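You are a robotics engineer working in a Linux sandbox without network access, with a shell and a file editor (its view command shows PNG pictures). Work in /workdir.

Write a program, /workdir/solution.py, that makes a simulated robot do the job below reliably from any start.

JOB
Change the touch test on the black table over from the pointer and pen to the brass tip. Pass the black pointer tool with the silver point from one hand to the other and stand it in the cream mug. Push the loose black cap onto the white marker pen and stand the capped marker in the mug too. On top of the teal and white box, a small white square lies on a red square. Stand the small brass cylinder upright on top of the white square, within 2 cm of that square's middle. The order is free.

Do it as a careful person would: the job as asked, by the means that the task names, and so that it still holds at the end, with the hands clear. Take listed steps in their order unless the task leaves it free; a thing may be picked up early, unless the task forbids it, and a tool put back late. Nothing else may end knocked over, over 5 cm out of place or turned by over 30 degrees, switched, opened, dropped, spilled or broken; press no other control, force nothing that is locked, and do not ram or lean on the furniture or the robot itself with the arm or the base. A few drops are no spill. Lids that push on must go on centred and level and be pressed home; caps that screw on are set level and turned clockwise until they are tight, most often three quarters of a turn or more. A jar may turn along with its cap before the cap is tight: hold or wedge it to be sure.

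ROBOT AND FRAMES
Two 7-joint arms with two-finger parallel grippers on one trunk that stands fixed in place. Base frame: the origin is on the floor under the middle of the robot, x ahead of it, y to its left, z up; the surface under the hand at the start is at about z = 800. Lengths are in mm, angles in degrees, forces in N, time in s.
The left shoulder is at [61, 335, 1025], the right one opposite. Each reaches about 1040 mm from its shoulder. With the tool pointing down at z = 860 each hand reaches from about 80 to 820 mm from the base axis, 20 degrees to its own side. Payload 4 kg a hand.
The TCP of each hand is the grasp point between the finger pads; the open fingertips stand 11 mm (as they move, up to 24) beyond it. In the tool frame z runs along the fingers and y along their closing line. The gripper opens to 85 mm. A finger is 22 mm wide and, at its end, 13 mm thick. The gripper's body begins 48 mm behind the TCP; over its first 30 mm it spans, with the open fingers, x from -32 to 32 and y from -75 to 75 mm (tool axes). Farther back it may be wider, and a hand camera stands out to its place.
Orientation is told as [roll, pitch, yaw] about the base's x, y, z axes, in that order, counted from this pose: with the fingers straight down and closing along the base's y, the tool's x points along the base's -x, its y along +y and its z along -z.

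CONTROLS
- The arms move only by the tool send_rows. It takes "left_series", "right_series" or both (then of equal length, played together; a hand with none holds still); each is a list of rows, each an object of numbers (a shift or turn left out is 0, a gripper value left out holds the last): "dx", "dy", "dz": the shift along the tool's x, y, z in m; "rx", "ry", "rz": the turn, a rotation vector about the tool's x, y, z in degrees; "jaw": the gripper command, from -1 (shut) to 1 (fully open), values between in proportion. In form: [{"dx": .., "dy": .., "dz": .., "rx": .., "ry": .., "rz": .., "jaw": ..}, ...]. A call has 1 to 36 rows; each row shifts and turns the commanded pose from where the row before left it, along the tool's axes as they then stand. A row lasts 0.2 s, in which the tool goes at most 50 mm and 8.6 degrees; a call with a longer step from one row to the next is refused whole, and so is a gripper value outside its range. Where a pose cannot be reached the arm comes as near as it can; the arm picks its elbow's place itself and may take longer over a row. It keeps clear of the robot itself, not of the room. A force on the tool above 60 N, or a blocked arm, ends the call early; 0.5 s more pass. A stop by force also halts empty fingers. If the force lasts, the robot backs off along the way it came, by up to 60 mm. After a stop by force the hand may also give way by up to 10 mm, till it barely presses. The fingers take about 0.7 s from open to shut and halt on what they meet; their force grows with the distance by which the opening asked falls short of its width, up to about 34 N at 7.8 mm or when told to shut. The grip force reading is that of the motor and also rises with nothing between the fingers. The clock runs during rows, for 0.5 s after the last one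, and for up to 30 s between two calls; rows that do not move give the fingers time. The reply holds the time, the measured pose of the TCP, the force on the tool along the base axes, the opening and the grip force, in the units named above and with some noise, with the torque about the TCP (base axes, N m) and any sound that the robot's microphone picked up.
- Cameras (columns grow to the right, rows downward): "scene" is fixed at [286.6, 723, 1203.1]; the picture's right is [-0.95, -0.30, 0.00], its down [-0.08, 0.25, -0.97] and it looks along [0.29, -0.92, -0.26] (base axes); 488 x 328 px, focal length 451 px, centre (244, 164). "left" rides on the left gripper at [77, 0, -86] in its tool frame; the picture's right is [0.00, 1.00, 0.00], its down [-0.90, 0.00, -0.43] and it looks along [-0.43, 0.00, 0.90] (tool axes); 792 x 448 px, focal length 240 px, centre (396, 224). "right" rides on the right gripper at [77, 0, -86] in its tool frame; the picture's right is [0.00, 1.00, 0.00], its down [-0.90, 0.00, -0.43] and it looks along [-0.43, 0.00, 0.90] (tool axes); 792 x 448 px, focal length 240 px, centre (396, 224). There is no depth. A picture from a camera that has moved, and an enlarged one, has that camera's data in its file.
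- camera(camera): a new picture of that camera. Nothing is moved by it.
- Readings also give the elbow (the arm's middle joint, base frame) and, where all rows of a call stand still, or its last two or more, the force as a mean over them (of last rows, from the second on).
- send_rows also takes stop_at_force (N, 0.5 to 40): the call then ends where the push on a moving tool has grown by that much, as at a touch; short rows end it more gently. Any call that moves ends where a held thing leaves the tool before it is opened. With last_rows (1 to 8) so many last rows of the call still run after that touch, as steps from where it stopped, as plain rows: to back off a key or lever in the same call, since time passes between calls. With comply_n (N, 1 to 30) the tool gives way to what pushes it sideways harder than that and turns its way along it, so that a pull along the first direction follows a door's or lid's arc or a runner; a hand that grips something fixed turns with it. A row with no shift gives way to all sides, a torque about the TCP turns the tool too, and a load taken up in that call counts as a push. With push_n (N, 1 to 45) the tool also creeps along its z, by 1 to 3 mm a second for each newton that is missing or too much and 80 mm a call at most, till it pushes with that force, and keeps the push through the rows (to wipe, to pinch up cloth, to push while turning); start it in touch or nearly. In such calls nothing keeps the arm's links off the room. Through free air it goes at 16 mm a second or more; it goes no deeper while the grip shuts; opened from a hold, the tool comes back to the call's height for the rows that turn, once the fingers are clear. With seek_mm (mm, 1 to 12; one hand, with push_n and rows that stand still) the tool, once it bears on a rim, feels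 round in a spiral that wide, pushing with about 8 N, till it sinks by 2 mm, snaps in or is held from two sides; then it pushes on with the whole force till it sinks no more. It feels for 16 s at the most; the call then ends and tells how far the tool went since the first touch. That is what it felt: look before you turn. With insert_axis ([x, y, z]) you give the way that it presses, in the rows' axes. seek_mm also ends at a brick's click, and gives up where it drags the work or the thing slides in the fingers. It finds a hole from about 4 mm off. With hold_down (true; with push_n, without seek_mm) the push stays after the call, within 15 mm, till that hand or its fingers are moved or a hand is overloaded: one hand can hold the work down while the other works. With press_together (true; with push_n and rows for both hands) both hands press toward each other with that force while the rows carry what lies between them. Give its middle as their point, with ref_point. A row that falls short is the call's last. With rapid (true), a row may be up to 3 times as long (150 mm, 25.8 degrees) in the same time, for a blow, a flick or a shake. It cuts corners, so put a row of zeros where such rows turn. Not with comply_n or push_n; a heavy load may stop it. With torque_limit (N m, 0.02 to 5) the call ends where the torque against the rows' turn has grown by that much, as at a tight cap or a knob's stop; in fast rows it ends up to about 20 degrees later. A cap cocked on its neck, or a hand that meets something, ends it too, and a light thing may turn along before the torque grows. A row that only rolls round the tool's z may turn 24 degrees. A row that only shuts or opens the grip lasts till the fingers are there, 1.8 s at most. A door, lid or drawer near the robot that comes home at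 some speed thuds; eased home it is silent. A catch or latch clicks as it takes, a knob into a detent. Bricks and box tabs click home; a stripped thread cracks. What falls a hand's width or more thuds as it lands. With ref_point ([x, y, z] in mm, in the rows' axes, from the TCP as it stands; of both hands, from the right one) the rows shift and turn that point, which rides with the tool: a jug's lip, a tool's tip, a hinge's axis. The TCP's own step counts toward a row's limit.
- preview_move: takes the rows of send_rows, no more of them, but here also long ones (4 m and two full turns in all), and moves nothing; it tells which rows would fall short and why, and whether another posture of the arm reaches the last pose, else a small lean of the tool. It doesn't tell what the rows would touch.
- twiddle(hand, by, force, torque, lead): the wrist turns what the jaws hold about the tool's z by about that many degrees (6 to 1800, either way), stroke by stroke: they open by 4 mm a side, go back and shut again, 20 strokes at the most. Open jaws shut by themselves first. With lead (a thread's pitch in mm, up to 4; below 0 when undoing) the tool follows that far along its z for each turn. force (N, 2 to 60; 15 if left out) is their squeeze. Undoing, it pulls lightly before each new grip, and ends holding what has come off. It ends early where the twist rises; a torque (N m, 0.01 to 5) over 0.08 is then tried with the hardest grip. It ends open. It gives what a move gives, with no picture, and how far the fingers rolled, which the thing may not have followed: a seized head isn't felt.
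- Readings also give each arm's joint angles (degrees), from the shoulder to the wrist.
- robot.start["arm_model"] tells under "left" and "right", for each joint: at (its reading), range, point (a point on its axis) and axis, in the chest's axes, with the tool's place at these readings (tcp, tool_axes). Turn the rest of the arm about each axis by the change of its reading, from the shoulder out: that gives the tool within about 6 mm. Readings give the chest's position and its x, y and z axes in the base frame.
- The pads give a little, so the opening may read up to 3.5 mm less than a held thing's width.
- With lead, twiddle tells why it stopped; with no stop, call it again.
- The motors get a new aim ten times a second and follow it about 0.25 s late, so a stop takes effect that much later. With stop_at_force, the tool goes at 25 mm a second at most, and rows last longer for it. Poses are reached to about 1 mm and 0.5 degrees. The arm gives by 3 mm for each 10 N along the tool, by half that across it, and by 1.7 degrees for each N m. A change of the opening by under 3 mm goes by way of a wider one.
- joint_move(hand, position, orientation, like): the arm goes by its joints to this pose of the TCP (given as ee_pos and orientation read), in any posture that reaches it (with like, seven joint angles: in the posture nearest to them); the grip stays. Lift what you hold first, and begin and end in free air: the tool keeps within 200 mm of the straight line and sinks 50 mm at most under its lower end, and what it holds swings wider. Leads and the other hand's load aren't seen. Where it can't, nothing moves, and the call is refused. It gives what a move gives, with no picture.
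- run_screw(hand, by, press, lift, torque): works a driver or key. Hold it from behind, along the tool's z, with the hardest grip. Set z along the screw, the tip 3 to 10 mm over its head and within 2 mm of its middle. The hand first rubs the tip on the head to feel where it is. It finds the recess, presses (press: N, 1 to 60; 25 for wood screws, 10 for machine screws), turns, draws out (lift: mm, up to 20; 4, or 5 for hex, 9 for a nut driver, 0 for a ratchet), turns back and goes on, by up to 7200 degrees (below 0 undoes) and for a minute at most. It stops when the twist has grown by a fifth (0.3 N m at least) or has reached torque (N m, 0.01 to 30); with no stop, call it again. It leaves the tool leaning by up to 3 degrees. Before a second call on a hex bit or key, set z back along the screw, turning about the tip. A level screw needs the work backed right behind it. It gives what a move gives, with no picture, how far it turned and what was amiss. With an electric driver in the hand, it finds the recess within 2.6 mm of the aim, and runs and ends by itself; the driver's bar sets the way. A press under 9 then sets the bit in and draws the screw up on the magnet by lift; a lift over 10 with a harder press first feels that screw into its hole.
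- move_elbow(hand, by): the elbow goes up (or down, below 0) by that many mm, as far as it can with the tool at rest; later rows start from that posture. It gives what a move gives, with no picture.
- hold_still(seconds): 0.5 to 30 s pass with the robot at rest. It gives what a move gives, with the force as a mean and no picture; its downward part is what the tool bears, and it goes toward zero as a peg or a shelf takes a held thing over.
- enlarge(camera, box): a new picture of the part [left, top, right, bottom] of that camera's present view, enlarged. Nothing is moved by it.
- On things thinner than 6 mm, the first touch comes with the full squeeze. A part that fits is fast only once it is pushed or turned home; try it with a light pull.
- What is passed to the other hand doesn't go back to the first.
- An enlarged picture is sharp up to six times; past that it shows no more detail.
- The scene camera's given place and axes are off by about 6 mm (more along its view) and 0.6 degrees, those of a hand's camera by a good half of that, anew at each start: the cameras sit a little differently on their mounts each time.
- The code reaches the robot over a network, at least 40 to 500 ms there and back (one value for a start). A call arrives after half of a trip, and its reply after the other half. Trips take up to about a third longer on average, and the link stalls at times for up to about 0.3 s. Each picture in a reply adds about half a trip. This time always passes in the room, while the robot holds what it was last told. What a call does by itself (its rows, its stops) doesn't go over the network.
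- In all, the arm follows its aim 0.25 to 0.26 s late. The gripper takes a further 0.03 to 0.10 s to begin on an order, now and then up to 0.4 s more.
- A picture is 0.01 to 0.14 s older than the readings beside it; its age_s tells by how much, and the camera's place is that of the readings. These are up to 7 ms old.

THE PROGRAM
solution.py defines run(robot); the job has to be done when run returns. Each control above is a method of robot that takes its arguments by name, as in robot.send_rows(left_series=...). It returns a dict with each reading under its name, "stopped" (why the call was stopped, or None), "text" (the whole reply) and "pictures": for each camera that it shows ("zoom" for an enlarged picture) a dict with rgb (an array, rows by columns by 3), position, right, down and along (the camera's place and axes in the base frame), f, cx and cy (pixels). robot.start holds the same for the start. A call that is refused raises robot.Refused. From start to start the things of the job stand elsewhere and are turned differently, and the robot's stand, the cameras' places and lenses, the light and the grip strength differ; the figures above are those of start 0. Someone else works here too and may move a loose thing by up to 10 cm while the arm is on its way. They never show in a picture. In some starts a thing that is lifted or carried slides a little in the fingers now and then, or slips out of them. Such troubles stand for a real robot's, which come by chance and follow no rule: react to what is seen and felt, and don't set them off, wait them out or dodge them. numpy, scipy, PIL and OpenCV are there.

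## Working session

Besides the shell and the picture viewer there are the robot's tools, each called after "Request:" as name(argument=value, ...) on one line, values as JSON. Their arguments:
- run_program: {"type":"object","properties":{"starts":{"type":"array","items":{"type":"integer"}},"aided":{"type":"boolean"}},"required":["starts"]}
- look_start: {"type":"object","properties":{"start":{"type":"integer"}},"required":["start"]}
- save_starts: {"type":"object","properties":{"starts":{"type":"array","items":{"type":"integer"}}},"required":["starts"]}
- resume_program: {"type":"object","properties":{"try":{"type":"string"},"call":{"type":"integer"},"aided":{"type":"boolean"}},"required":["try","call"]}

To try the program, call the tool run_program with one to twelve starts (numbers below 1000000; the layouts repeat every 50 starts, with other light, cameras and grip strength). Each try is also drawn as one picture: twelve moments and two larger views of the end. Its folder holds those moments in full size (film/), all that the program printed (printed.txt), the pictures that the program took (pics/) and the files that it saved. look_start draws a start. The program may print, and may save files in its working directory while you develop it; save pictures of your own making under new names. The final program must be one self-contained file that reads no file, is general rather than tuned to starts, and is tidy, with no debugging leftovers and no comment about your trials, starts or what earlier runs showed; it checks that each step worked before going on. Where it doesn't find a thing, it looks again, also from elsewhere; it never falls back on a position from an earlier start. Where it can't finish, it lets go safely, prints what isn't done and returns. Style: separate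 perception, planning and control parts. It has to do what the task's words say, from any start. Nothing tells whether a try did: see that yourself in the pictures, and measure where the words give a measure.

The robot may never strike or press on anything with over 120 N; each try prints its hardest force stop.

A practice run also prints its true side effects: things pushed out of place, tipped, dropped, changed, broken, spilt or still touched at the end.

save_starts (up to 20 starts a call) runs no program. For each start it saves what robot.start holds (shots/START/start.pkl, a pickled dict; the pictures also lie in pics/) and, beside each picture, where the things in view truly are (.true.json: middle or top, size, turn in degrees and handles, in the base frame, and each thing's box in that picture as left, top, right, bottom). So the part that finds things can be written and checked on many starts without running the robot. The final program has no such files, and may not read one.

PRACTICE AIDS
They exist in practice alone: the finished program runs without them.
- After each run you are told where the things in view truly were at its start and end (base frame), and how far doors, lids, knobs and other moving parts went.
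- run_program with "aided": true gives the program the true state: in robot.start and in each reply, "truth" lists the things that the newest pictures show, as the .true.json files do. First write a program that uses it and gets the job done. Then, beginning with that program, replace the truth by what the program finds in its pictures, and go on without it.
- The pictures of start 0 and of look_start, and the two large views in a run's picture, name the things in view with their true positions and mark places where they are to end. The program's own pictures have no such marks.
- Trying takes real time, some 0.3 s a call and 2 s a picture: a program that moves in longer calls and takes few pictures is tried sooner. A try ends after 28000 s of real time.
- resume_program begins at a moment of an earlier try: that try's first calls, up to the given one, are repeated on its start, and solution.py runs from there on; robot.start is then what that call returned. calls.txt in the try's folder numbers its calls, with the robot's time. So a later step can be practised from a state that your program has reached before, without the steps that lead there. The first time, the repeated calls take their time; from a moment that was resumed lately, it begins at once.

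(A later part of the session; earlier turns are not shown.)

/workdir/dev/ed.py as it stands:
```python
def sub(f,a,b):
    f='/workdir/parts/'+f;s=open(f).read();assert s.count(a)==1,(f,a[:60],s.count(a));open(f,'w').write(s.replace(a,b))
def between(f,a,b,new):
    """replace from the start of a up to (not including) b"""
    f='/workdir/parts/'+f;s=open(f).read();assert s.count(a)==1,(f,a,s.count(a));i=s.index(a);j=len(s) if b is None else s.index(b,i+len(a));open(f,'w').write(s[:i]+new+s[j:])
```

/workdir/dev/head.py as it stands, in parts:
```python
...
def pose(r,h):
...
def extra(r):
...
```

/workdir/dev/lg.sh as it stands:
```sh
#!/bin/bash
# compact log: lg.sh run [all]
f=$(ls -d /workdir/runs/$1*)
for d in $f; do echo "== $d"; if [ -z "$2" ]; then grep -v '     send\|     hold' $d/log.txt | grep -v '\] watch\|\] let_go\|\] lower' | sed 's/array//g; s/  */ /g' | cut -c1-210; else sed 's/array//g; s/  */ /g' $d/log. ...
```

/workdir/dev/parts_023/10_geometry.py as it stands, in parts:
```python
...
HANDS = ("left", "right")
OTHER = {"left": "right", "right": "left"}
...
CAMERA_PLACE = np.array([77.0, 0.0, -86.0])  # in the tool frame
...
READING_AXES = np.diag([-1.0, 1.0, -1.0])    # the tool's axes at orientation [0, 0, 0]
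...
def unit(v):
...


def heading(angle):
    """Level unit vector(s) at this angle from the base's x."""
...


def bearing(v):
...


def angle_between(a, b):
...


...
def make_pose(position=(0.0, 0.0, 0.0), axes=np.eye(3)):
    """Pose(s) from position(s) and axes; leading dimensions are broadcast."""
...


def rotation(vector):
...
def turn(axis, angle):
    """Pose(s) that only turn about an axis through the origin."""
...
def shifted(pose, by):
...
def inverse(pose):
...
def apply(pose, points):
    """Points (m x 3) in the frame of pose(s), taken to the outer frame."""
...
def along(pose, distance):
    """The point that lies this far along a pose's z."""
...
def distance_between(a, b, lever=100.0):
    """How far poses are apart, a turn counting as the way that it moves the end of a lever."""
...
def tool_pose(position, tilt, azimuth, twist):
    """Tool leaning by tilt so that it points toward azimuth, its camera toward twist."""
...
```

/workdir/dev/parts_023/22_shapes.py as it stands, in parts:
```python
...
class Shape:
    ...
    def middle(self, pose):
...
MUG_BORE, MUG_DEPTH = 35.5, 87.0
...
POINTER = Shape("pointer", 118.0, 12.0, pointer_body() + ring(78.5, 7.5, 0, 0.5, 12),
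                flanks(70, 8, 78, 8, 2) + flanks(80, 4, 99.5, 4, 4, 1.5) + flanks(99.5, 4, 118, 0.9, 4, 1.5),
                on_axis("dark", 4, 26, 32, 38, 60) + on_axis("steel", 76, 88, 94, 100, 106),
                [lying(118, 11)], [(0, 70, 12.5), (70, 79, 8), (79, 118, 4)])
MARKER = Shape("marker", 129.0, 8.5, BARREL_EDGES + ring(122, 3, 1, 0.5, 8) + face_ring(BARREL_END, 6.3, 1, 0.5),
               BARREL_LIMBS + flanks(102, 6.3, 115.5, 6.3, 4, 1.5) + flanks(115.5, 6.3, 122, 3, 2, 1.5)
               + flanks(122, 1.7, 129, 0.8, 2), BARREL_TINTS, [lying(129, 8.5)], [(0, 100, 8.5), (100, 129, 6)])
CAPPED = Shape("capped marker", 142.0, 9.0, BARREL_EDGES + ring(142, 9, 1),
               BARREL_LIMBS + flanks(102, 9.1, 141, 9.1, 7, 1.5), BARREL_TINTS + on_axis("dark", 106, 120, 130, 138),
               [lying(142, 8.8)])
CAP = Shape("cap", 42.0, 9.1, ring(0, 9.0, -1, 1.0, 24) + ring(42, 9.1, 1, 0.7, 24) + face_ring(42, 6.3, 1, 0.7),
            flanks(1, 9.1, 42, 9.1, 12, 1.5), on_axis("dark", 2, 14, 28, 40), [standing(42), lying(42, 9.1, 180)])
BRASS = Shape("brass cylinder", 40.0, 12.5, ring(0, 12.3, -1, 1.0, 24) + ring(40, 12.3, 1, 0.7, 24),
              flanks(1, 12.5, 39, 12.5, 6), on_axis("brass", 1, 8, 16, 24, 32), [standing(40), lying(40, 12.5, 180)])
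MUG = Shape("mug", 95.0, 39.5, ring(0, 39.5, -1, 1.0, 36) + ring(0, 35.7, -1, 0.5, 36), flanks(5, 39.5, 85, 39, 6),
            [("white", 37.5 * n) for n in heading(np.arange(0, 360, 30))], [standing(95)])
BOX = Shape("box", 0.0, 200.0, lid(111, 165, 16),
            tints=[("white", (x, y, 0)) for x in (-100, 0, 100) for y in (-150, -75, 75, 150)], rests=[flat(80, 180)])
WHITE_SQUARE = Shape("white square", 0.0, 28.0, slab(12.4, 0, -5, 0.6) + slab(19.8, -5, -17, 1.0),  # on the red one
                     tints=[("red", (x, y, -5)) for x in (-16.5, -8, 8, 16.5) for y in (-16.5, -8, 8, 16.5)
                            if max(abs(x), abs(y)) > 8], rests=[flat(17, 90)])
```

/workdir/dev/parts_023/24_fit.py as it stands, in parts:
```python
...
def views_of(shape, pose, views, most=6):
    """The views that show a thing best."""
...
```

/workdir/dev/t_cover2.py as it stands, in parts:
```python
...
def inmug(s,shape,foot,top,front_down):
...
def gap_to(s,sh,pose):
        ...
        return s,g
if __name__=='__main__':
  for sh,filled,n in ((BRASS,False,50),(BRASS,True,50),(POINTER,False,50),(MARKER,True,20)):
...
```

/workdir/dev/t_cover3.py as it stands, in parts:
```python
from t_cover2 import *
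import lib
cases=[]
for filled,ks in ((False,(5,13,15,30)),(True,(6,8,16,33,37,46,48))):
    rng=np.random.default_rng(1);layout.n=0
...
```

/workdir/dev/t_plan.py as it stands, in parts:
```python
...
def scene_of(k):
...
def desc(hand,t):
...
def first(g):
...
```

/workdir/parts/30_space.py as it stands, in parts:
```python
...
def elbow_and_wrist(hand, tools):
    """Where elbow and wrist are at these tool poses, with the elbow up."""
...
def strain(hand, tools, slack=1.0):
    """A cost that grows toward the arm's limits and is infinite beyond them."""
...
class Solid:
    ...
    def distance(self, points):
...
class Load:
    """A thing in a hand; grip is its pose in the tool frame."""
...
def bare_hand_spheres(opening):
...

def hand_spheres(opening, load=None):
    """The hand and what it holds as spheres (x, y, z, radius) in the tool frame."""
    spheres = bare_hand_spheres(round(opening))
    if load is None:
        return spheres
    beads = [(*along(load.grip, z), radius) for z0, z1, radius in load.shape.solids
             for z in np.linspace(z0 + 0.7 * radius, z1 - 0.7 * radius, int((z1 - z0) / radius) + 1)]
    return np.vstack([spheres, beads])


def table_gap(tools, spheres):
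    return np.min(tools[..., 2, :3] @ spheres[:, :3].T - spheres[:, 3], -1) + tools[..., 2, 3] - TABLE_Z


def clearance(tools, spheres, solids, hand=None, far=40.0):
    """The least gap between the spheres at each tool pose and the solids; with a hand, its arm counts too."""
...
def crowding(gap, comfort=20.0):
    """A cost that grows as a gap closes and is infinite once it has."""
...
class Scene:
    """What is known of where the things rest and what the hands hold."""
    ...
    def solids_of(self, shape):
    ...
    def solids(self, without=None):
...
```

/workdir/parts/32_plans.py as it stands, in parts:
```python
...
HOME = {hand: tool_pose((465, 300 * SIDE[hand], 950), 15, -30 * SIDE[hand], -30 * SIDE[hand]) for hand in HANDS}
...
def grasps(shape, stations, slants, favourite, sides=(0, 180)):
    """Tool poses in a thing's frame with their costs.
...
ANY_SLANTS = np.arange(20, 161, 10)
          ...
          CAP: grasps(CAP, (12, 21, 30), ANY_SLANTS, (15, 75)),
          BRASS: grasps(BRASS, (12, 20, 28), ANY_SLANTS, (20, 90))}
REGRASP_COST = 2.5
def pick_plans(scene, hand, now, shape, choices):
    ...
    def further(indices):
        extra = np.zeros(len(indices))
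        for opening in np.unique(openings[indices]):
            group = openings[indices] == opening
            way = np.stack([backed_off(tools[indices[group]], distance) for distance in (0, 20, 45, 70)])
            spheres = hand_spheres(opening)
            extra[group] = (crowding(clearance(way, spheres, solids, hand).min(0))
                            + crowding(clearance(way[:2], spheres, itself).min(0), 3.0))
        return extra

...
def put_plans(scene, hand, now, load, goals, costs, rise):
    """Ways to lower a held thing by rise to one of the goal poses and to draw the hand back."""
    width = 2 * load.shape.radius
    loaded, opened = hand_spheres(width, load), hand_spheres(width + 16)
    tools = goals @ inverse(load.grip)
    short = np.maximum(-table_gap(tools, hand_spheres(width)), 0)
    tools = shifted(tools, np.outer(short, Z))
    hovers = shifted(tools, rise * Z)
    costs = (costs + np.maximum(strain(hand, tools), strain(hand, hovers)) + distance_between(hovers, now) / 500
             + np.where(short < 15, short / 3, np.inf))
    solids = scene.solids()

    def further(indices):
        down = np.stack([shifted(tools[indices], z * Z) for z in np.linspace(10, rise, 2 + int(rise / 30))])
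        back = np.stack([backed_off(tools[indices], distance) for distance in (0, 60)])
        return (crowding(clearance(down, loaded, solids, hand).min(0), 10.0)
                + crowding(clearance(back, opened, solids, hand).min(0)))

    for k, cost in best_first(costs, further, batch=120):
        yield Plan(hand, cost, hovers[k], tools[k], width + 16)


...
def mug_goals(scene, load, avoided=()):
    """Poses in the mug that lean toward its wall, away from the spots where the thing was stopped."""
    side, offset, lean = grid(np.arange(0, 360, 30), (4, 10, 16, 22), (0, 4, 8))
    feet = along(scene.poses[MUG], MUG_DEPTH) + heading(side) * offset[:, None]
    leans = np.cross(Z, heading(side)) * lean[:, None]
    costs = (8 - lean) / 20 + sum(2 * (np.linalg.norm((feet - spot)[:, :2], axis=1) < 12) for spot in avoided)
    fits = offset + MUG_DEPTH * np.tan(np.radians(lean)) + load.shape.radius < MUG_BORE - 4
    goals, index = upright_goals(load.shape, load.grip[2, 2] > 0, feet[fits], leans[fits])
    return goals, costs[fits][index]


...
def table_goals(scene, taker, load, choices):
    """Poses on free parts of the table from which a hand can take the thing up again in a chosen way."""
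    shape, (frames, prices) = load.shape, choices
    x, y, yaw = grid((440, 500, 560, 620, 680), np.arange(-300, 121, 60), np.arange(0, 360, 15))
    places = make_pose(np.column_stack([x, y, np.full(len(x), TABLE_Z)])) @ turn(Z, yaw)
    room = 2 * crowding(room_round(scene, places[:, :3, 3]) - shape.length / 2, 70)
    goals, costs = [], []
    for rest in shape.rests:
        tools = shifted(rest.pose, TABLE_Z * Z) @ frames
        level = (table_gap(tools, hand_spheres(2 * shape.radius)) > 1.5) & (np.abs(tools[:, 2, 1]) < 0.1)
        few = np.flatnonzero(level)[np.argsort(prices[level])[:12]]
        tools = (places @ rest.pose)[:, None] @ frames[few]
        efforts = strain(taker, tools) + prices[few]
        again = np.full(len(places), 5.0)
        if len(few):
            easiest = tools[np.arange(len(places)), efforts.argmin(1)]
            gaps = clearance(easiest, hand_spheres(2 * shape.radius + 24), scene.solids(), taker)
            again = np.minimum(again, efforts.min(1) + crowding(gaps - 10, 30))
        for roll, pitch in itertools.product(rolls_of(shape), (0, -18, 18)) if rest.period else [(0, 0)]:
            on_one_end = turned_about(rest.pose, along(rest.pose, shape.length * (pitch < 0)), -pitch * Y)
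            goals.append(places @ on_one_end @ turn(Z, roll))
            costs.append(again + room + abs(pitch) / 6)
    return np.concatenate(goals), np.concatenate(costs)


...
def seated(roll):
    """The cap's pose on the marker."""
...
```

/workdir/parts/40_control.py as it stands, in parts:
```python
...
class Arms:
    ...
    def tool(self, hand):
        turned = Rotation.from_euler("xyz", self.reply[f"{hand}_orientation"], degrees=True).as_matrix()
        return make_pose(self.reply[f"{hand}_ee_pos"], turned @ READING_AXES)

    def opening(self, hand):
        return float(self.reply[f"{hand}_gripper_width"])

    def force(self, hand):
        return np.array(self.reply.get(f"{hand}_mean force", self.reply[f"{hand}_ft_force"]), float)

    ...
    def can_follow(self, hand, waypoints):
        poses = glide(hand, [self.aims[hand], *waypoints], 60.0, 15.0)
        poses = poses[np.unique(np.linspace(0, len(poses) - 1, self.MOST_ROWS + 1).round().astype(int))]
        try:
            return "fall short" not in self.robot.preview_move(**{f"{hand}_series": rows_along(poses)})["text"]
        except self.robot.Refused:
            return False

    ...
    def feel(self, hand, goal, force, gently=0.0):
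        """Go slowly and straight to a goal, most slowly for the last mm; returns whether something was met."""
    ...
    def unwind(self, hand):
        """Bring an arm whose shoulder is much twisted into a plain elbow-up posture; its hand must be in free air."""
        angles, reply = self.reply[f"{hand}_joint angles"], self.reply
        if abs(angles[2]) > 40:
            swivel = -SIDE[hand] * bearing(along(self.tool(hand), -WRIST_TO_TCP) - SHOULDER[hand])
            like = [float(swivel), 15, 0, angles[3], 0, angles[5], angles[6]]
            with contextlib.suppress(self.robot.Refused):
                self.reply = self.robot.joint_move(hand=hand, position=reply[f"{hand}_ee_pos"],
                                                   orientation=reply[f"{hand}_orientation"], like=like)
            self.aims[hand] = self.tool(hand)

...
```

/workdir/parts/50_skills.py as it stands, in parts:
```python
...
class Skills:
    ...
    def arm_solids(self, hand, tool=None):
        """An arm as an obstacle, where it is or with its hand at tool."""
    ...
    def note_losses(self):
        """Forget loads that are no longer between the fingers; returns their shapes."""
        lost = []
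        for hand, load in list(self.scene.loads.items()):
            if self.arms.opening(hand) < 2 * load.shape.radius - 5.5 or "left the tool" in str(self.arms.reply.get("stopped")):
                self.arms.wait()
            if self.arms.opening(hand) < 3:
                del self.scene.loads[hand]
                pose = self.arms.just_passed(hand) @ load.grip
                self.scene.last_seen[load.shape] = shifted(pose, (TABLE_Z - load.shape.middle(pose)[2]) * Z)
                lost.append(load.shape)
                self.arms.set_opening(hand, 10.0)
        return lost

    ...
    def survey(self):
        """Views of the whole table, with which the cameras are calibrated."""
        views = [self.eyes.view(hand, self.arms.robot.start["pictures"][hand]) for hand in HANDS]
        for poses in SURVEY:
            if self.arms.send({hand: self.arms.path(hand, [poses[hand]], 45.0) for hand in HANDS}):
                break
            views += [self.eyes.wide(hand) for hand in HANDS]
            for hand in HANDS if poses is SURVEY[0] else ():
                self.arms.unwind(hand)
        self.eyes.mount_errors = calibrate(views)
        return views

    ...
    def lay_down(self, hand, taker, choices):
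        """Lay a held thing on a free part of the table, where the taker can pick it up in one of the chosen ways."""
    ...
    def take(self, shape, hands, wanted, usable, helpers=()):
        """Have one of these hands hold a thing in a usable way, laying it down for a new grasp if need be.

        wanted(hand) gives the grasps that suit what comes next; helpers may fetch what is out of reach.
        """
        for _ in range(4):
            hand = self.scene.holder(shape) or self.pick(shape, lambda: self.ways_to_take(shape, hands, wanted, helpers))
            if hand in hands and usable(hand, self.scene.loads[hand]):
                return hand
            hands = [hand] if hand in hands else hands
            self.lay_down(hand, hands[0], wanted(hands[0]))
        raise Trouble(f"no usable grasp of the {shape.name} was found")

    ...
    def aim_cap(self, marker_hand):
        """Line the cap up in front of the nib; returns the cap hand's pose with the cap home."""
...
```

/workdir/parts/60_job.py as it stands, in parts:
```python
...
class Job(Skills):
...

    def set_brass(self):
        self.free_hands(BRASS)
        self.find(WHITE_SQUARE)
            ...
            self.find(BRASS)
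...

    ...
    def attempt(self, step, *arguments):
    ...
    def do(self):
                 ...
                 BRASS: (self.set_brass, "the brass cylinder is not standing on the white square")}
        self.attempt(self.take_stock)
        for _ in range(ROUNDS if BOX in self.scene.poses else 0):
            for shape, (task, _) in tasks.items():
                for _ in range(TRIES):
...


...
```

```bash
cd /workdir; dev/lg.sh 025 all | grep -v "recognise\|watch" | cut -c1-150 | tail -70
```

```text
[17 49s c39] send 3 l[379. 56. 886.] tilt 22 az -132 tw -17 w 64.3 0.1 F [0.5, -0.2, -0.6] q [5, 34, -29, 103, -8, 52, -9] de 86 
[18 52s c39] send 12 5.0 l[372. 49. 842.] tilt 22 az -132 tw -17 w 64.3 0.1 F [-0.3, 0.1, 0.6] q [6, 38, -30, 106, -6, 44, -10] de 92 
[19 54s c39] send 2 l[373. 49. 844.] tilt 22 az -132 tw -17 w 24.2 20.5 F [-0.6, 0.7, 5.0] q [6, 38, -30, 106, -6, 45, -10] de 93 
[20 56s c39] send 5 l[377. 54. 891.] tilt 22 az -132 tw -17 w 24.2 21.0 F [-0.4, -0.1, -2.4] q [5, 33, -31, 102, -7, 52, -11] de 84 
[21 56s c39] LEAN 20 24.2 [373.0, 47.0, 870.0] 20 [372.9 46.9 869. ] 19.923405183814488
[21 56s c39] lay_down left left
[21 56s c42] plan 2.3 l[441. -62. 843.] tilt 10 az 120 tw -60 41.0 
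[23 61s c42] send 10 l[442. -62. 877.] tilt 10 az 120 tw -60 w 24.2 20.4 F [-0.3, 0.1, -1.6] q [35, 50, -25, 65, 21, 79, 0] de 70 
[23 61s c42] lower 
[24 62s c42] send 2 l[441. -62. 879.] tilt 10 az 120 tw -60 w 24.2 20.7 F [0.1, -0.2, -0.7] q [35, 50, -25, 65, 21, 79, 0] de 70 
[25 66s c42] send 20 3.0 l[441. -62. 843.] tilt 10 az 120 tw -60 w 24.2 21.1 F [-0.3, 0.8, 0.6] q [36, 53, -24, 67, 21, 74, 0] de 69 stopped in row 15
[25 66s c42] let_go 
[26 68s c42] send 2 l[440. -63. 843.] tilt 10 az 120 tw -60 w 41.3 0.0 F [0.4, -0.5, -0.6] q [36, 53, -25, 68, 21, 74, -1] de 70 
[27 69s c42] send 5 l[442. -69. 903.] tilt 10 az 120 tw -60 w 41.3 0.1 F [0.1, 0.4, 0.3] q [36, 50, -25, 62, 20, 83, 1] de 67 
[28 69s c43] pick brass cylinder
[28 69s c44] plan 2.6 l[440. -52. 838.] tilt 28 az -103 tw -56 64.0 o[ 6.8 -0. 0.9] ax-20.0
[30 74s c44] send 6 l[444. -36. 904.] tilt 28 az -103 tw -56 w 64.1 0.1 F [0.1, -0.3, -0.3] q [1, 41, -44, 95, 1, 41, 21] de 132 
[33 76s c45] send 3 l[442. -41. 880.] tilt 28 az -103 tw -56 w 64.1 0.1 F [0.7, -0.4, -0.8] q [3, 43, -42, 97, 2, 38, 21] de 133 
[34 77s c45] send 2 l[443. -42. 882.] tilt 28 az -103 tw -57 w 64.1 0.0 F [-0.2, -0.2, -0.5] q [3, 43, -42, 96, 2, 38, 21] de 135 
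[35 80s c45] send 11 5.0 l[441. -53. 838.] tilt 28 az -103 tw -57 w 64.1 0.0 F [-1.2, 0.3, 0.1] q [6, 48, -40, 97, 4, 32, 21] de 138 
[36 81s c45] send 2 l[442. -53. 840.] tilt 28 az -103 tw -57 w 24.4 21.2 F [0.5, 0.2, 2.7] q [6, 48, -40, 97, 4, 32, 21] de 138 
[37 83s c45] send 5 l[444. -43. 886.] tilt 28 az -103 tw -57 w 24.4 21.0 F [0.3, -0.6, -1.8] q [3, 43, -42, 96, 2, 39, 21] de 135 
[38 83s c45] LEAN 20 24.4 [441.0, -52.0, 869.0] 20 [441.4 -52.3 868.8] 20.00720907284218
[38 83s c45] lay_down left left
[38 83s c47] plan 2.2 l[442. -54. 838.] tilt 20 az -105 tw -105 41.0 
[40 88s c48] send 9 l[442. -55. 873.] tilt 20 az -105 tw -105 w 24.4 20.6 F [0.0, 0.3, -1.8] q [7, 47, -49, 90, 22, 46, 49] de 157 
[40 88s c48] lower 
[41 91s c48] send 20 3.0 l[443. -55. 839.] tilt 20 az -105 tw -105 w 24.4 20.0 F [0.3, 0.8, 0.6] q [8, 50, -46, 92, 24, 42, 49] de 157 stopped in row 
[41 91s c48] let_go 
[42 92s c48] send 2 l[443. -55. 839.] tilt 20 az -105 tw -105 w 41.5 0.1 F [0.2, 0.4, 0.9] q [8, 50, -46, 92, 24, 42, 49] de 157 
[43 94s c48] send 4 l[445. -43. 897.] tilt 20 az -105 tw -105 w 41.5 0.1 F [-0.1, 0.6, -0.6] q [5, 45, -50, 90, 20, 49, 51] de 150 
[44 94s c48] pick brass cylinder
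[44 94s c49] plan 0.7 l[441. -52. 837.] tilt 41 az -93 tw 71 56.0 o[-7.7 -0. 2.5] ax40.0
[46 102s c49] send 28 l[443. -26. 903.] tilt 41 az -93 tw 71 w 56.1 0.0 F [0.2, -0.3, -0.4] q [2, 36, -27, 108, -47, 32, -55] de 80 
[49 104s c50] send 3 l[441. -35. 879.] tilt 41 az -93 tw 71 w 56.1 0.0 F [-0.2, 0.1, 0.0] q [3, 39, -28, 109, -48, 28, -52] de 93 
[50 105s c50] send 2 l[442. -37. 878.] tilt 41 az -93 tw 71 w 56.1 0.0 F [0.2, 0.4, -0.2] q [4, 39, -28, 108, -48, 29, -54] de 88 
[51 108s c50] send 11 5.0 l[441. -52. 837.] tilt 41 az -93 tw 71 w 56.1 0.1 F [0.0, -0.9, -0.3] q [4, 45, -30, 109, -51, 22, -49] de 110 
[52 109s c50] send 2 l[441. -52. 836.] tilt 41 az -94 tw 71 w 24.3 20.6 F [0.1, 0.4, -0.5] q [4, 46, -30, 108, -50, 22, -49] de 111 
[53 111s c50] send 5 l[441. -38. 885.] tilt 41 az -94 tw 71 w 24.3 21.3 F [0.0, -0.3, -1.0] q [4, 38, -27, 108, -48, 30, -54] de 85 
[54 111s c50] LEAN 10 24.3 [442.0, -47.0, 870.0] 11 [442.2 -46. 868.1] 9.87174014759267
[54 111s c50] lay_down left left
[54 111s c53] plan 2.6 l[436. -6. 837.] tilt 40 az 60 tw -120 41.0 
[56 122s c54] send 36 l[436. -7. 930.] tilt 40 az 60 tw -120 w 24.3 20.7 F [-0.5, 0.8, -2.0] q [50, 48, -23, 72, 46, 93, 40] de 71 
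[57 124s c54] send 3 l[437. -8. 872.] tilt 40 az 60 tw -120 w 24.3 21.0 F [-0.4, 0.1, -2.0] q [50, 53, -22, 74, 48, 88, 36] de 69 
[57 124s c54] lower 
[58 125s c54] send 2 l[436. -7. 873.] tilt 40 az 60 tw -120 w 24.3 21.0 F [0.2, -0.2, -1.2] q [50, 53, -22, 75, 47, 88, 36] de 70 
[59 128s c54] send 20 3.0 l[436. -6. 836.] tilt 40 az 60 tw -120 w 24.3 20.9 F [-0.9, 0.8, 0.4] q [50, 56, -21, 76, 48, 84, 33] de 71 stopped in row 1
[59 128s c54] let_go 
[60 129s c54] send 2 l[436. -5. 836.] tilt 40 az 60 tw -120 w 40.9 0.1 F [0.2, -0.7, -0.2] q [50, 56, -21, 76, 48, 84, 33] de 71 
[61 131s c54] send 4 l[425. -22. 893.] tilt 40 az 60 tw -120 w 40.9 0.0 F [0.9, -0.3, -0.2] q [52, 52, -22, 72, 46, 91, 37] de 68 
[62 131s c54] pick brass cylinder
[62 131s c55] plan 2.9 l[441. 14. 837.] tilt 53 az -91 tw -66 64.0 o[9.2 0. 6.9] ax-50.0
[64 137s c55] send 19 l[441. 45. 900.] tilt 53 az -91 tw -65 w 64.0 0.0 F [0.4, 0.3, -0.5] q [-35, 60, -68, 116, 4, 20, 52] de 274 
[67 139s c56] send 3 l[440. 32. 877.] tilt 53 az -91 tw -66 w 64.0 0.1 F [0.2, 0.4, 0.5] q [-32, 62, -66, 116, 5, 16, 52] de 272 
[68 140s c56] send 2 l[441. 34. 877.] tilt 53 az -91 tw -66 w 64.0 0.0 F [-0.9, -0.5, 0.1] q [-33, 62, -66, 116, 5, 16, 52] de 271 
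[69 143s c56] send 12 5.0 l[442. 17. 837.] tilt 53 az -91 tw -66 w 64.0 0.2 F [0.0, 0.0, 0.2] q [-28, 66, -62, 116, 7, 11, 54] de 273 
[70 144s c56] send 2 l[440. 14. 837.] tilt 53 az -91 tw -66 w 64.0 0.1 F [-1.3, -0.1, -0.3] q [-28, 67, -62, 116, 7, 10, 54] de 275 
[71 145s c56] send 2 l[441. 14. 838.] tilt 53 az -90 tw -66 w 24.6 20.7 F [1.8, 1.8, 3.0] q [-28, 67, -62, 116, 7, 10, 54] de 277 
[72 147s c56] send 5 l[442. 32. 883.] tilt 53 az -91 tw -66 w 24.6 20.4 F [-0.3, -0.2, -1.4] q [-33, 62, -66, 116, 5, 16, 52] de 279 
[73 147s c56] LEAN 20 24.6 [440.0, 18.0, 867.0] 19 [438.8 19.8 866.3] 19.790227949728447
[73 147s c56] lay_down left left
[73 147s c58] plan 1.4 l[440. 103. 825.] tilt 40 az 90 tw -90 41.0 
[75 154s c59] send 16 l[439. 103. 861.] tilt 40 az 90 tw -90 w 24.6 20.7 F [0.2, 0.3, -2.0] q [38, 52, -20, 78, 37, 90, 22] de 62 
[75 154s c59] lower 
[76 157s c59] send 20 3.0 l[440. 102. 827.] tilt 40 az 90 tw -90 w 24.6 21.2 F [0.2, 1.0, -0.3] q [38, 55, -19, 79, 38, 86, 20] de 64 stopped in row 1
[76 157s c59] let_go 
[77 158s c59] send 2 l[440. 102. 827.] tilt 40 az 90 tw -90 w 41.3 0.1 F [-0.2, 0.2, 0.1] q [38, 55, -19, 79, 38, 86, 20] de 64 
[78 160s c59] send 5 l[440. 82. 882.] tilt 40 az 90 tw -90 w 41.3 0.0 F [-0.6, -0.1, 0.5] q [40, 52, -20, 73, 36, 94, 24] de 62 
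[83 165s c60] send 15 l[465. 301. 951.] tilt 15 az -29 tw -30 w 41.3 0.1 F [-0.2, 0.7, 0.8] q [-17, 12, -18, 115, -5, 41, 33] de 28 
[83 165s c60] END []
```

```bash
cd /workdir/dev; cat > e1.py <<'EOF'
from ed import *
between('30_space.py','def hand_spheres(opening, load=None):','def table_gap','''def load_spheres(load):
    return np.array([(*along(load.grip, z), radius) for z0, z1, radius in load.shape.solids
                     for z in np.linspace(z0 + 0.7 * radius, z1 - 0.7 * radius, int((z1 - z0) / radius) + 1)])


def hand_spheres(opening, load=None):
    """The hand and what it holds as spheres (x, y, z, radius) in the tool frame."""
    spheres = bare_hand_spheres(round(opening))
    return spheres if load is None else np.vstack([spheres, load_spheres(load)])


''')
sub('32_plans.py','BRASS: grasps(BRASS, (12, 20, 28), ANY_SLANTS, (20, 90))}','BRASS: grasps(BRASS, (9, 20, 31), np.arange(0, 181, 10), (20, 90))}')
sub('32_plans.py','''            extra[group] = (crowding(clearance(way, spheres, solids, hand).min(0))
                            + crowding(clearance(way[:2], spheres, itself).min(0), 3.0))
''','''            gaps = clearance(way, spheres, solids, hand)
            extra[group] = (crowding(np.minimum(gaps.min(0) + 4, gaps[-1]), 24.0) + 3 * (gaps.min(0) < 0)
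                            + crowding(clearance(way[:2], spheres, itself).min(0), 3.0))
''')
sub('32_plans.py','''    loaded, opened = hand_spheres(width, load), hand_spheres(width + 16)
    tools = goals @ inverse(load.grip)
    short = np.maximum(-table_gap(tools, hand_spheres(width)), 0)
''','''    closed, opened = hand_spheres(width), hand_spheres(width + 16)
    core = load_spheres(load) - (0, 0, 0, 6)    # the load itself may brush past what is in its way
    tools = goals @ inverse(load.grip)
    short = np.maximum(-table_gap(tools, closed), 0)
''')
sub('32_plans.py','''        return (crowding(clearance(down, loaded, solids, hand).min(0), 10.0)
''','''        return (crowding(clearance(down, closed, solids, hand).min(0), 10.0)
                + 3 * crowding(clearance(down, core, solids).min(0), 11.0)
''')
sub('32_plans.py','(4, 10, 16, 22), (0, 4, 8))','(4, 10, 15, 20, 23), (0, 4, 8))')
sub('32_plans.py','< MUG_BORE - 4','< MUG_BORE - 3')
sub('32_plans.py','costs.append(again + room + abs(pitch) / 6)','costs.append(again + room + abs(pitch) / 6 + 1.5 * (rest is not shape.rests[0]))')
sub('60_job.py','''    def set_brass(self):''','''    def clear_mug_side(self):
        """Set the brass cylinder first if it stands where a filled mug would be in the hand's way."""
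        poses = self.scene.poses
        if {MUG, BRASS} <= set(poses) and np.linalg.norm(MUG.middle(poses[MUG]) - BRASS.middle(poses[BRASS])) < 160:
            self.set_brass()
            self.placed.discard(BRASS)    # it is looked at again at the end

    def set_brass(self):''')
sub('60_job.py','''        self.attempt(self.take_stock)
''','''        self.attempt(self.take_stock)
        self.attempt(self.clear_mug_side)
''')
EOF
python3 e1.py; cat > t_mugplan.py <<'EOF'
from t_cover2 import *
rng=np.random.default_rng(2)
for k in range(14):
    s=scene_of(k*2+1);del s.poses[MARKER],s.poses[CAP]
    m=along(s.poses[MUG],MUG_DEPTH);a=rng.uniform(0,360);b=rng.choice([0,0,15,40])
    inmug(s,POINTER,m-33*heading(a+b),m+23*heading(a)+95*Z,True)
    out=f'{k} b{b}'
    for h in HANDS:
        load=Load(CAPPED,make_pose((5.2,0,3.7))@turn(Y,-35)@inverse(seated(0.)))
        p,dt=first(put_plans(s,h,HOME[h],load,*mug_goals(s,load),MUG_DEPTH+35))
        if p is None: out+=' none';continue
        g=p.tool@load.grip
        gp=clearance(np.array([shifted(p.tool,z*Z) for z in range(0,120,5)]),load_spheres(load),s.solids_of(POINTER)).min()+3
        gm=clearance(np.array([shifted(p.tool,z*Z) for z in range(0,120,5)]),load_spheres(load),s.solids_of(MUG)).min()+3
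        out+=f' | {p.cost:.1f} {dt:.1f}s off {np.linalg.norm((g[:3,3]-m)[:2]):.0f} lean {angle_between(g[:3,2],Z):.0f} gaps {gp:.1f} {gm:.1f}'
    print(out)
EOF
python3 t_mugplan.py;  python3 t_cover2.py bra
```

```text
0 b0 | 4.3 1.1s off 23 lean 0 gaps 1.4 3.5 | 2.5 1.3s off 23 lean 0 gaps 1.4 3.5
1 b0 | 3.6 1.0s off 23 lean 0 gaps 1.3 3.5 | 2.7 1.2s off 23 lean 0 gaps 1.3 3.5
2 b0 | 3.1 1.0s off 23 lean 0 gaps 1.5 3.5 | 2.5 1.0s off 23 lean 0 gaps 1.5 3.5
3 b15 | 3.3 1.6s off 23 lean 0 gaps 5.0 3.5 | 2.3 2.2s off 20 lean 0 gaps 2.0 6.5
4 b40 | 3.5 0.2s off 15 lean 4 gaps 3.2 5.6 | 1.7 0.7s off 15 lean 4 gaps 3.2 5.6
5 b0 | 3.9 1.4s off 23 lean 0 gaps 1.2 3.5 | 2.8 1.4s off 23 lean 0 gaps 1.2 3.5
6 b0 none | 3.1 1.3s off 23 lean 0 gaps 1.5 3.5
7 b15 none | 1.6 1.3s off 23 lean 0 gaps 5.0 3.5
8 b15 | 2.6 1.2s off 23 lean 0 gaps 4.3 3.5 | 2.1 1.8s off 23 lean 0 gaps 4.3 3.5
9 b15 none | 2.1 1.4s off 23 lean 0 gaps 4.6 3.5
10 b40 | 3.3 1.0s off 20 lean 0 gaps 6.7 6.5 | 1.6 0.8s off 15 lean 4 gaps 2.4 5.6
11 b40 none | 1.7 0.9s off 15 lean 4 gaps 3.2 5.6
12 b0 | 4.2 1.0s off 23 lean 0 gaps 1.2 3.5 | 2.6 1.4s off 23 lean 0 gaps 1.2 3.5
13 b0 | 3.4 1.2s off 23 lean 0 gaps 1.4 3.5 | 2.7 1.7s off 23 lean 0 gaps 1.4 3.5
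   none 5 [843.  81.] yaw 0 gap 19 mug [ -38. -244.] h 129 box [-140.  136.]
   none 13 [844. 128.] yaw 0 gap 20 mug [ -90. -313.] h 235 box [-141.  139.]
brass cylinder False none 2 >4 6 of 193 144
   none 8 [844. 128.] yaw 0 gap 20 mug [ -90. -313.] h 235 box [-141.  139.]
brass cylinder True none 1 >4 8 of 202 142
```

```bash
cd /workdir/dev; cat > e1.py <<'EOF'
from ed import *
sub('50_skills.py','''            hands = [hand] if hand in hands else hands
            self.lay_down(hand, hands[0], wanted(hands[0]))
''','''            hands = [min(hands, key=lambda taker: (wanted(taker)[1].min() + 0.5 * (taker != hand), taker != hand))]
            self.lay_down(hand, hands[0], wanted(hands[0]))
''')
EOF
python3 e1.py; cat > fake.py <<'EOF'
"""Kinematic stand-in: fake.py <slip p> <move p> <seeds...>  (V=1 for a log)"""
import os
os.environ['OMP_NUM_THREADS']=os.environ['OPENBLAS_NUM_THREADS']='1'
from t_cover2 import *
import io,traceback
V=int(os.environ.get('V',0))
def log(*a):
    if V: print(*a,file=sys.stderr)
def full_layout(rng):
    while True:
        s=Scene();b=np.array([rng.choice([653,703]),rng.choice([217,217,267,267,317]),0.])
        s.poses[BOX]=make_pose(b+880*Z)@turn(Z,-1);s.poses[WHITE_SQUARE]=make_pose(b+(-13,-27,897))
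        s.poses[MARKER]=make_pose(b+(-81,-353,800))@turn(Z,88)@MARKER.rests[0].pose
        s.poses[CAP]=make_pose(b+(-204,-397,800))@CAP.rests[0].pose
        s.poses[MUG]=make_pose(b+rng.uniform((-110,-570,800),(110,-295,800)))@MUG.rests[0].pose;s.handle=rng.uniform(0,360)
        if min(gap_to(s,x,s.poses[x]) for x in(MARKER,CAP))<18 or free_mug(s,s.poses[MUG])<15: continue
        for sh,lo,hi in((POINTER,(-180,-495,800),(260,-185,800)),(BRASS,(-285,-400,800),(160,-75,800))):
            while True:
                o=rng.uniform(lo,hi);pose=make_pose(b+o)@turn(Z,rng.uniform(0,360))@sh.rests[0].pose
                if gap_to(s,sh,pose)>17 and not(o[0]>100 and o[1]>-190) and np.linalg.norm((pose[:3,3]-s.poses[MUG][:3,3])[:2])>50: break
            s.poses[sh]=pose
        return s
def free_mug(s,pose):
    c=along(pose,80);pts=np.array([c+40*heading(a) for a in range(0,360,20)]+[c+70*heading(s.handle)+z*Z for z in(0,30)]+[c])
    return min(so.distance(pts).min()+so.margin for o in s.poses if o is not MUG and o not in getattr(s,'inside',()) for so in s.solids_of(o))
class Fake:
    class Refused(Exception): pass
    def __init__(s,seed,ps,pm):
        s.rng=np.random.default_rng(seed);s.w=full_layout(s.rng);s.w.inside=set();s.ps,s.pm=ps,pm
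        s.tool={'left':tool_pose((440,140,1130),0,0,-170),'right':tool_pose((440,-300,1110),0,0,170)}
        s.op={h:85. for h in HANDS};s.shut={h:False for h in HANDS};s.held={};s.n=0;s.events=[];s.drops=s.moves=0;s.least=(99,'')
        s.start=s.reply();s.start['pictures']={h:s.pic(h) for h in HANDS}
    def pic(s,h):
        T=s.tool[h];R=T[:3,:3]
        return dict(rgb=np.zeros((448,792,3),np.uint8),f=240,cx=396,cy=224,position=apply(T,[CAMERA_PLACE])[0],right=R@Y,down=R@[-.903,0,-.43],along=R@[-.43,0,.903])
    def reply(s,stopped=None):
        r=dict(text='',stopped=stopped)
        for h in HANDS:
            T=s.tool[h];r[h+'_ee_pos']=T[:3,3].copy();r[h+'_orientation']=Rotation.from_matrix(T[:3,:3]@READING_AXES).as_euler('xyz',degrees=True)
            r[h+'_gripper_width']=s.op[h];r[h+'_ft_force']=np.zeros(3);r[h+'_elbow']=elbow_and_wrist(h,T)[0];r[h+'_joint angles']=[0]*7
        return r
    def camera(s,camera): return dict(pictures={camera:s.pic(camera)})
    def enlarge(s,camera,box): return dict(pictures={'zoom':s.pic(camera)})
    def hold_still(s,seconds): return s.reply()
    def preview_move(s,**k):
        (name,rows),=k.items();h=name[:-7];T=s.tool[h];P=[]
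        for r in rows: T=T@s.step(r);P.append(T)
        return dict(text='' if np.isfinite(strain(h,np.array(P),1.1)).all() else 'fall short')
    def step(s,r): return make_pose([1000*r.get(k,0) for k in('dx','dy','dz')],rotation([r.get(k,0) for k in('rx','ry','rz')]))
    def support(s,p):
        w=s.w
        if np.linalg.norm((p-w.poses[MUG][:3,3])[:2])<33: return 808.,'mug'
        if np.abs(p-w.poses[WHITE_SQUARE][:3,3])[:2].max()<12: return 897.,'square'
        if np.all(np.abs(p-w.poses[BOX][:3,3])[:2]<(108,162)): return 880.,'box'
        return 800.,'table'
    def low(s,sh,P):
        e=min((along(P,0),along(P,sh.length)),key=lambda p:p[2]);tip=sh is POINTER and P[2,2]<-.2
        return e-Z*(0 if tip else sh.rests[-1].level*np.sqrt(max(1-P[2,2]**2,0)))
    def settle(s,sh,P,dropped=False):
        w,rng=s.w,s.rng;foot=s.low(sh,P);z,on=s.support(foot);height=foot[2]-z
        if on=='mug' and abs(P[2,2])>.8 and sh in(POINTER,CAPPED):
            m=along(w.poses[MUG],MUG_DEPTH);w.inside.add(sh)
            if sh is POINTER:
                a=rng.uniform(0,360);inmug(w,sh,m-33*heading(a+rng.choice([0,15,40,70])),m+23*heading(a)+95*Z,P[2,2]<0)
            else: inmug(w,sh,np.append(foot[:2],808),m+26*unit((foot-m)*(1,1,0))+87*Z,P[2,2]<0)
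            return
        spread=(8+.3*max(height,0)) if dropped or on=='mug' else 0
        for k in range(500):
            c=sh.middle(P)+np.append(rng.normal(0,spread+k*.3,2),0);z,on=s.support(c)
            stands=len(sh.rests)>1 and abs(P[2,2])>.93 and(not dropped or rng.random()<.4-height/200)
            if stands: Q=make_pose((*c[:2],z))@sh.rests[0].pose;Q=Q if P[2,2]<0 else Q@sh.reversal
            else: Q=make_pose((*c[:2],z))@turn(Z,bearing(P[:3,2])+dropped*rng.normal(0,15 if abs(P[2,2])<.6 else 90))@sh.rests[-1].pose
            rel=(c-w.poses[BOX][:3,3])[:2]
            if on!='mug' and gap_to(w,sh,Q)>-1 and -470<rel[0]<320 and -900<rel[1]<140 and not(on=='square' and not stands): break
        w.poses[sh]=Q
        if dropped: s.events.append(f'drop {sh.name[:6]} {c[:2].round()} {on} gap {gap_to(w,sh,Q):.0f}');log('   !!',s.events[-1])
    def jaw(s,h,v):
        want=(v+1)*42.5;o=OTHER[h]
        if want<1:
            s.op[h]=0.
            if o in s.held: sh,g=s.held[o];s.held[h]=(sh,inverse(s.tool[h])@s.tool[o]@g) if sh is POINTER and np.linalg.norm(s.tool[h][:3,3]-s.tool[o][:3,3])<120 else None
            if not s.held.get(h):
                s.held.pop(h,None);sh,plan=s.closing
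                if distance_between(s.w.poses[sh],s.job.scene.poses[sh])<8 or sh is BRASS and np.linalg.norm(sh.middle(s.w.poses[sh])-sh.middle(s.job.scene.poses[sh]))<8: del s.w.poses[sh];s.held[h]=(sh,plan.grip)
            if h in s.held: s.op[h]=2*s.held[h][0].radius-.5
        else:
            s.op[h]=want
            if h in s.held:
                sh,g=s.held.pop(h)
                if not(o in s.held and s.held[o][0] is sh): s.settle(sh,s.tool[h]@g)
    def send_rows(s,stop_at_force=None,**k):
        s.n+=1;stopped=None
        if s.n>1500: raise SystemError('endless')
        for name,rows in k.items():
            h=name[:-7];P=[]
            slip=s.rng.integers(len(rows)) if h in s.held and len(rows)>4 and not stop_at_force and s.drops<2 and s.rng.random()<s.ps and not(OTHER[h] in s.held and s.held[OTHER[h]][0] is s.held[h][0]) else -1
            for i,r in enumerate(rows):
                if 'jaw' in r: s.jaw(h,r['jaw'])
                s.tool[h]=s.tool[h]@s.step(r);P.append(s.tool[h])
                if i==slip:
                    sh,g=s.held.pop(h);s.op[h]=0.;s.drops+=1;s.settle(sh,s.tool[h]@g,True);stopped='the held thing left the tool';break
                if stop_at_force and h in s.held:
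                    sh,g=s.held[h];foot=s.low(sh,s.tool[h]@g)
                    if foot[2]<s.support(foot)[0]+.5: stopped='force changed';break
            if not np.isfinite(strain(h,np.array(P),1.15)).all() and s.n>3: s.events.append(f'reach {h} {s.n}')
            P=np.array(P);sp=hand_spheres(s.op[h])
            g=min(clearance(P,sp,s.w.solids(),h).min(),table_gap(P,sp).min()+6)
            if g<s.least[0]: s.least=(g,f'{h}{s.n}')
            g=clearance(P,sp,arm_solids(OTHER[h],s.tool[OTHER[h]],s.op[OTHER[h]]),h).min()
            if g<s.least[0] and len(k)==1: s.least=(g,f'arm {h}{s.n}')
            log('     ',s.n,h,len(rows),s.tool[h][:3,3].round(),desc(h,s.tool[h]),round(s.op[h]),stopped or '')
        return s.reply(stopped)
    def meddle(s,sh):
        w=s.w
        if sh in w.poses and not s.moves and s.rng.random()<s.pm and not(sh is MUG and w.inside):
            for _ in range(50):
                Q=shifted(w.poses[sh],heading(s.rng.uniform(0,360))*s.rng.uniform(40,100))
                if (free_mug(w,Q) if sh is MUG else gap_to(w,sh,Q))>17 and sh.middle(Q)[0]<w.poses[BOX][0,3]+260 and Q[2,3]<897:
                    w.poses[sh]=Q;s.moves+=1;s.events.append(f'move {sh.name[:6]} {sh.middle(Q)[:2].round()}');log('   !!',s.events[-1]);return
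calibrate=lambda views:{h:np.eye(4) for h in HANDS}
slide_along=lambda *a:0.
class FJ(Job):
    def __init__(s,r): super().__init__(r);s.r=r;r.job=s
    def recognise(s,sh,views,area):
        w=s.r.w;P=w.poses.get(sh);ok=P is not None and sh not in w.inside
        if ok:
            m=sh.middle(P);ok=area[0]<m[0]<area[1] and area[2]<m[1]<area[3] and bool(views_of(sh,P,views))
        if ok:
            s.scene.poses[sh]=P;s.scene.last_seen.pop(sh,None);s.scene.handle=w.handle
        log('  rec',sh.name,ok,None if P is None else (sh.middle(P).round(),round(bearing(P[:3,2])),round(P[2,2])))
        return ok
    def measure_grip(s,h,wides): s.scene.loads[h].grip=s.r.held[h][1];return True
    def close_on(s,sh,plan): s.r.closing=(sh,plan);super().close_on(sh,plan)
    def look(s,h,sh,pose):
        if sh not in s.first_hand: s.r.meddle(sh)
        return super().look(h,sh,pose)
    def bring_over(s,h,t,pl):
        if t is MUG: s.r.meddle(t)
        return super().bring_over(h,t,pl)
    def press_cap(s,mh):
        ch=OTHER[mh];seat=s.aim_cap(mh);s.arms.feel(ch,seat,6)
        s.r.held[ch]=(CAPPED,s.r.held[ch][1]@inverse(seated(0.)));s.r.held[mh]=(CAPPED,s.r.held[mh][1]);return True
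def fit_resting(sh,pose,views,*a,**k):
    P=R.w.poses.get(sh);return pose,.6*(P is not None and distance_between(P,pose)<5)
def fit_in_mug(sh,mug,views,fd): return (R.w.poses[sh],.3) if sh in R.w.inside else (mug,0.)
def shows_mouth(cap,view): return cap[:3,2]@R.w.poses[CAP][:3,2]>0
for n in 'pick lay_down bring_over take_over_pointer check_square put_cap_on watch go_home check_mug stow_pointer stow_marker set_brass'.split():
    def mk(f,n):
        def g(s,*a,**k):
            log(n,*[x.name if isinstance(x,Shape) else x for x in a if isinstance(x,(Shape,str))])
            try: return f(s,*a,**k)
            except Trouble as e:
                if not hasattr(e,'n'): e.n=1;log('TROUBLE',n,e);e.args=(f'{n}: {e}',)
                raise
        return g
    setattr(FJ,n,mk(getattr(FJ,n),n))
if __name__=='__main__':
  ps,pm=map(float,sys.argv[1:3])
  for seed in map(int,sys.argv[3:]):
    R=Fake(seed,ps,pm);j=FJ(R);buf=io.StringIO();t0=time.time()
    with contextlib.redirect_stdout(buf):
        try: j.do()
        except Exception: print('CRASH',traceback.format_exc()[-400:])
    L=buf.getvalue().splitlines();ok=L[-1]=='Done.'
    tr=list(dict.fromkeys(l[9:] if l.startswith('Trouble') else l for l in L[:-1] if 'slipped' not in l and 'left the tool' not in l))
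    print(seed,'ok' if ok else 'FAIL '+L[-1],R.n,f'{time.time()-t0:.0f}s gap {R.least[0]:.0f} {R.least[1]}',R.events[:5] or '',tr[:4] or '',flush=True)
EOF
(python3 fake.py 0 0 1 2 3 4 > /tmp/a.txt 2>&1 &  python3 fake.py .1 .15 5 6 7 8 > /tmp/b.txt 2>&1; wait); cat /tmp/a.txt /tmp/b.txt | cut -c1-300
```

```text
Still running in the background as job /tmp/bash_jobs.1000/b81a1d62b6e7 (pid 2357).
```

```bash
cat /tmp/a.txt /tmp/b.txt | cut -c1-300; kill -- -$(cat /tmp/bash_jobs.1000/b81a1d62b6e7/pid); cd /workdir/dev; V=1 timeout 60 python3 fake.py 0 0 1 2>&1 | head -70 | cut -c1-150
```

```text
      1 left 12 [ 400.  170. 1040.] [l tilt 0 az 0 tw -90 s 0.1] 85 
      1 right 12 [ 400. -200. 1040.] [r tilt 0 az 0 tw 90 s 0.1] 85 
      2 left 15 [ 420.  110. 1020.] [l tilt 20 az -20 tw 0 s 0.2] 85 
      2 right 15 [ 420. -220. 1020.] [r tilt 20 az 10 tw 0 s 0.6] 85 
      3 left 6 [ 600.   40. 1020.] [l tilt 35 az -25 tw -10 s 0.0] 85 
      3 right 6 [ 620. -230. 1020.] [r tilt 35 az 10 tw 0 s 0.0] 85 
  rec box True (array([653., 267., 880.]), 0, 1)
  rec white square True (array([640., 240., 897.]), 0, 1)
  rec mug True (array([ 752., -263.,  848.]), 0, -1)
  rec marker True (array([572., -86., 808.]), 88, 0)
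  rec pointer True (array([659.,  29., 811.]), -162, 0)
  rec brass cylinder True (array([380., 112., 820.]), 0, -1)
  rec cap True (array([ 449., -130.,  821.]), 0, -1)
stow_pointer
pick pointer
go_home left
      4 left 8 [465. 300. 950.] [l tilt 15 az -30 tw -30 s 0.1] 85 
      5 right 8 [638.  16. 896.] [r tilt 30 az 30 tw 30 s 0.0] 56 
  rec pointer True (array([659.,  29., 811.]), -162, 0)
      6 right 3 [643.  19. 872.] [r tilt 30 az 30 tw 30 s 0.0] 56 
      7 right 12 [653.  25. 828.] [r tilt 30 az 30 tw 30 s 0.0] 56 
      8 right 2 [653.  25. 828.] [r tilt 30 az 30 tw 30 s 0.0] 24 
      9 right 5 [644.  20. 877.] [r tilt 30 az 30 tw 30 s 0.0] 24 
take_over_pointer right
      10 right 11 [470.   0. 910.] [r tilt 60 az 100 tw 45 s 0.1] 24 
      11 left 14 [474.  99. 959.] [l tilt 45 az -68 tw 38 s 0.1] 46 
      12 left 2 [474.  99. 959.] [l tilt 45 az -68 tw 38 s 0.1] 46 
      13 left 15 [490.  59. 916.] [l tilt 45 az -68 tw 38 s 0.1] 46 
      14 left 2 [490.  59. 916.] [l tilt 45 az -68 tw 38 s 0.1] 24 
      15 right 2 [470.   0. 910.] [r tilt 60 az 100 tw 45 s 0.1] 42 
      16 right 6 [481. -60. 945.] [r tilt 60 az 100 tw 45 s 0.1] 42 
bring_over left mug
go_home right
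      17 right 10 [484. -77. 975.] [r tilt 60 az 100 tw 45 s 0.1] 42 
      18 right 15 [ 350. -470. 1080.] [r tilt 15 az -10 tw 0 s inf] 42 
      19 left 19 [ 726. -249. 1039.] [l tilt 68 az -30 tw -30 s 0.1] 24 
watch right
      20 right 16 [ 594. -375. 1068.] [r tilt 68 az 40 tw -60 s 0.1] 85 
  rec mug True (array([ 752., -263.,  848.]), 0, -1)
  rec marker True (array([572., -86., 808.]), 88, 0)
      21 left 2 [ 726. -249. 1039.] [l tilt 68 az -30 tw -30 s 0.1] 24 
      22 left 36 [ 726. -249.  918.] [l tilt 68 az -30 tw -30 s 0.2] 24 force changed
  rec mug True (array([ 752., -263.,  848.]), 0, -1)
      23 left 2 [ 726. -249.  918.] [l tilt 68 az -30 tw -30 s 0.2] 40 
      24 left 5 [ 697. -232.  967.] [l tilt 68 az -30 tw -30 s 0.2] 40 
check_mug pointer
go_home left
      25 left 14 [465. 300. 950.] [l tilt 15 az -30 tw -30 s 0.1] 40 
watch right
      26 right 8 [ 667. -305. 1003.] [r tilt 43 az 40 tw -30 s 0.0] 85 
go_home left
watch right
      27 right 14 [ 673. -254. 1018.] [r tilt 30 az -20 tw 30 s 0.0] 85 
  rec mug True (array([ 752., -263.,  848.]), 0, -1)
  rec marker True (array([572., -86., 808.]), 88, 0)
go_home left
watch right
      28 right 5 [ 688. -201. 1009.] [r tilt 42 az -60 tw 30 s 0.1] 85 
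  rec mug True (array([ 752., -263.,  848.]), 0, -1)
  rec marker True (array([572., -86., 808.]), 88, 0)
go_home left
watch right
      29 right 17 [ 699. -306. 1025.] [r tilt 30 az 60 tw -30 s 0.1] 85 
  rec mug True (array([ 752., -263.,  848.]), 0, -1)
  rec marker True (array([572., -86., 808.]), 88, 0)
TROUBLE stow_pointer the pointer is not to be seen in the mug
stow_pointer
check_mug pointer
go_home left
watch right
```

```bash
cd /workdir/dev; python3 - <<'EOF'
s=open('fake.py').read()
s=s.replace("for n in 'pick lay_down","import lib\nfor n in 'calibrate slide_along fit_resting fit_in_mug shows_mouth'.split(): setattr(lib,n,globals()[n])\nfor n in 'pick lay_down").replace('s.n>1500','s.n>400')
open('fake.py','w').write(s)
EOF
(timeout 280 python3 fake.py 0 0 1 2 3 4 5 6 > /tmp/a.txt 2>&1 &  timeout 280 python3 fake.py .1 .15 15 16 17 18 19 > /tmp/b.txt 2>&1; wait); cat /tmp/a.txt /tmp/b.txt | cut -c1-300
```

```text
1 FAIL Not done: the brass cylinder is not standing on the white square 229 136s gap -10 left23  ['check_square: the brass cylinder is no longer where it was', 'pick: no way was found to get there']
15 FAIL Not done: the brass cylinder is not standing on the white square 325 109s gap -15 left36 ['drop marker [ 612. -106.] table gap 127', 'drop cap [468.  92.] table gap 94'] ['check_square: the brass cylinder is no longer where it was']
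```

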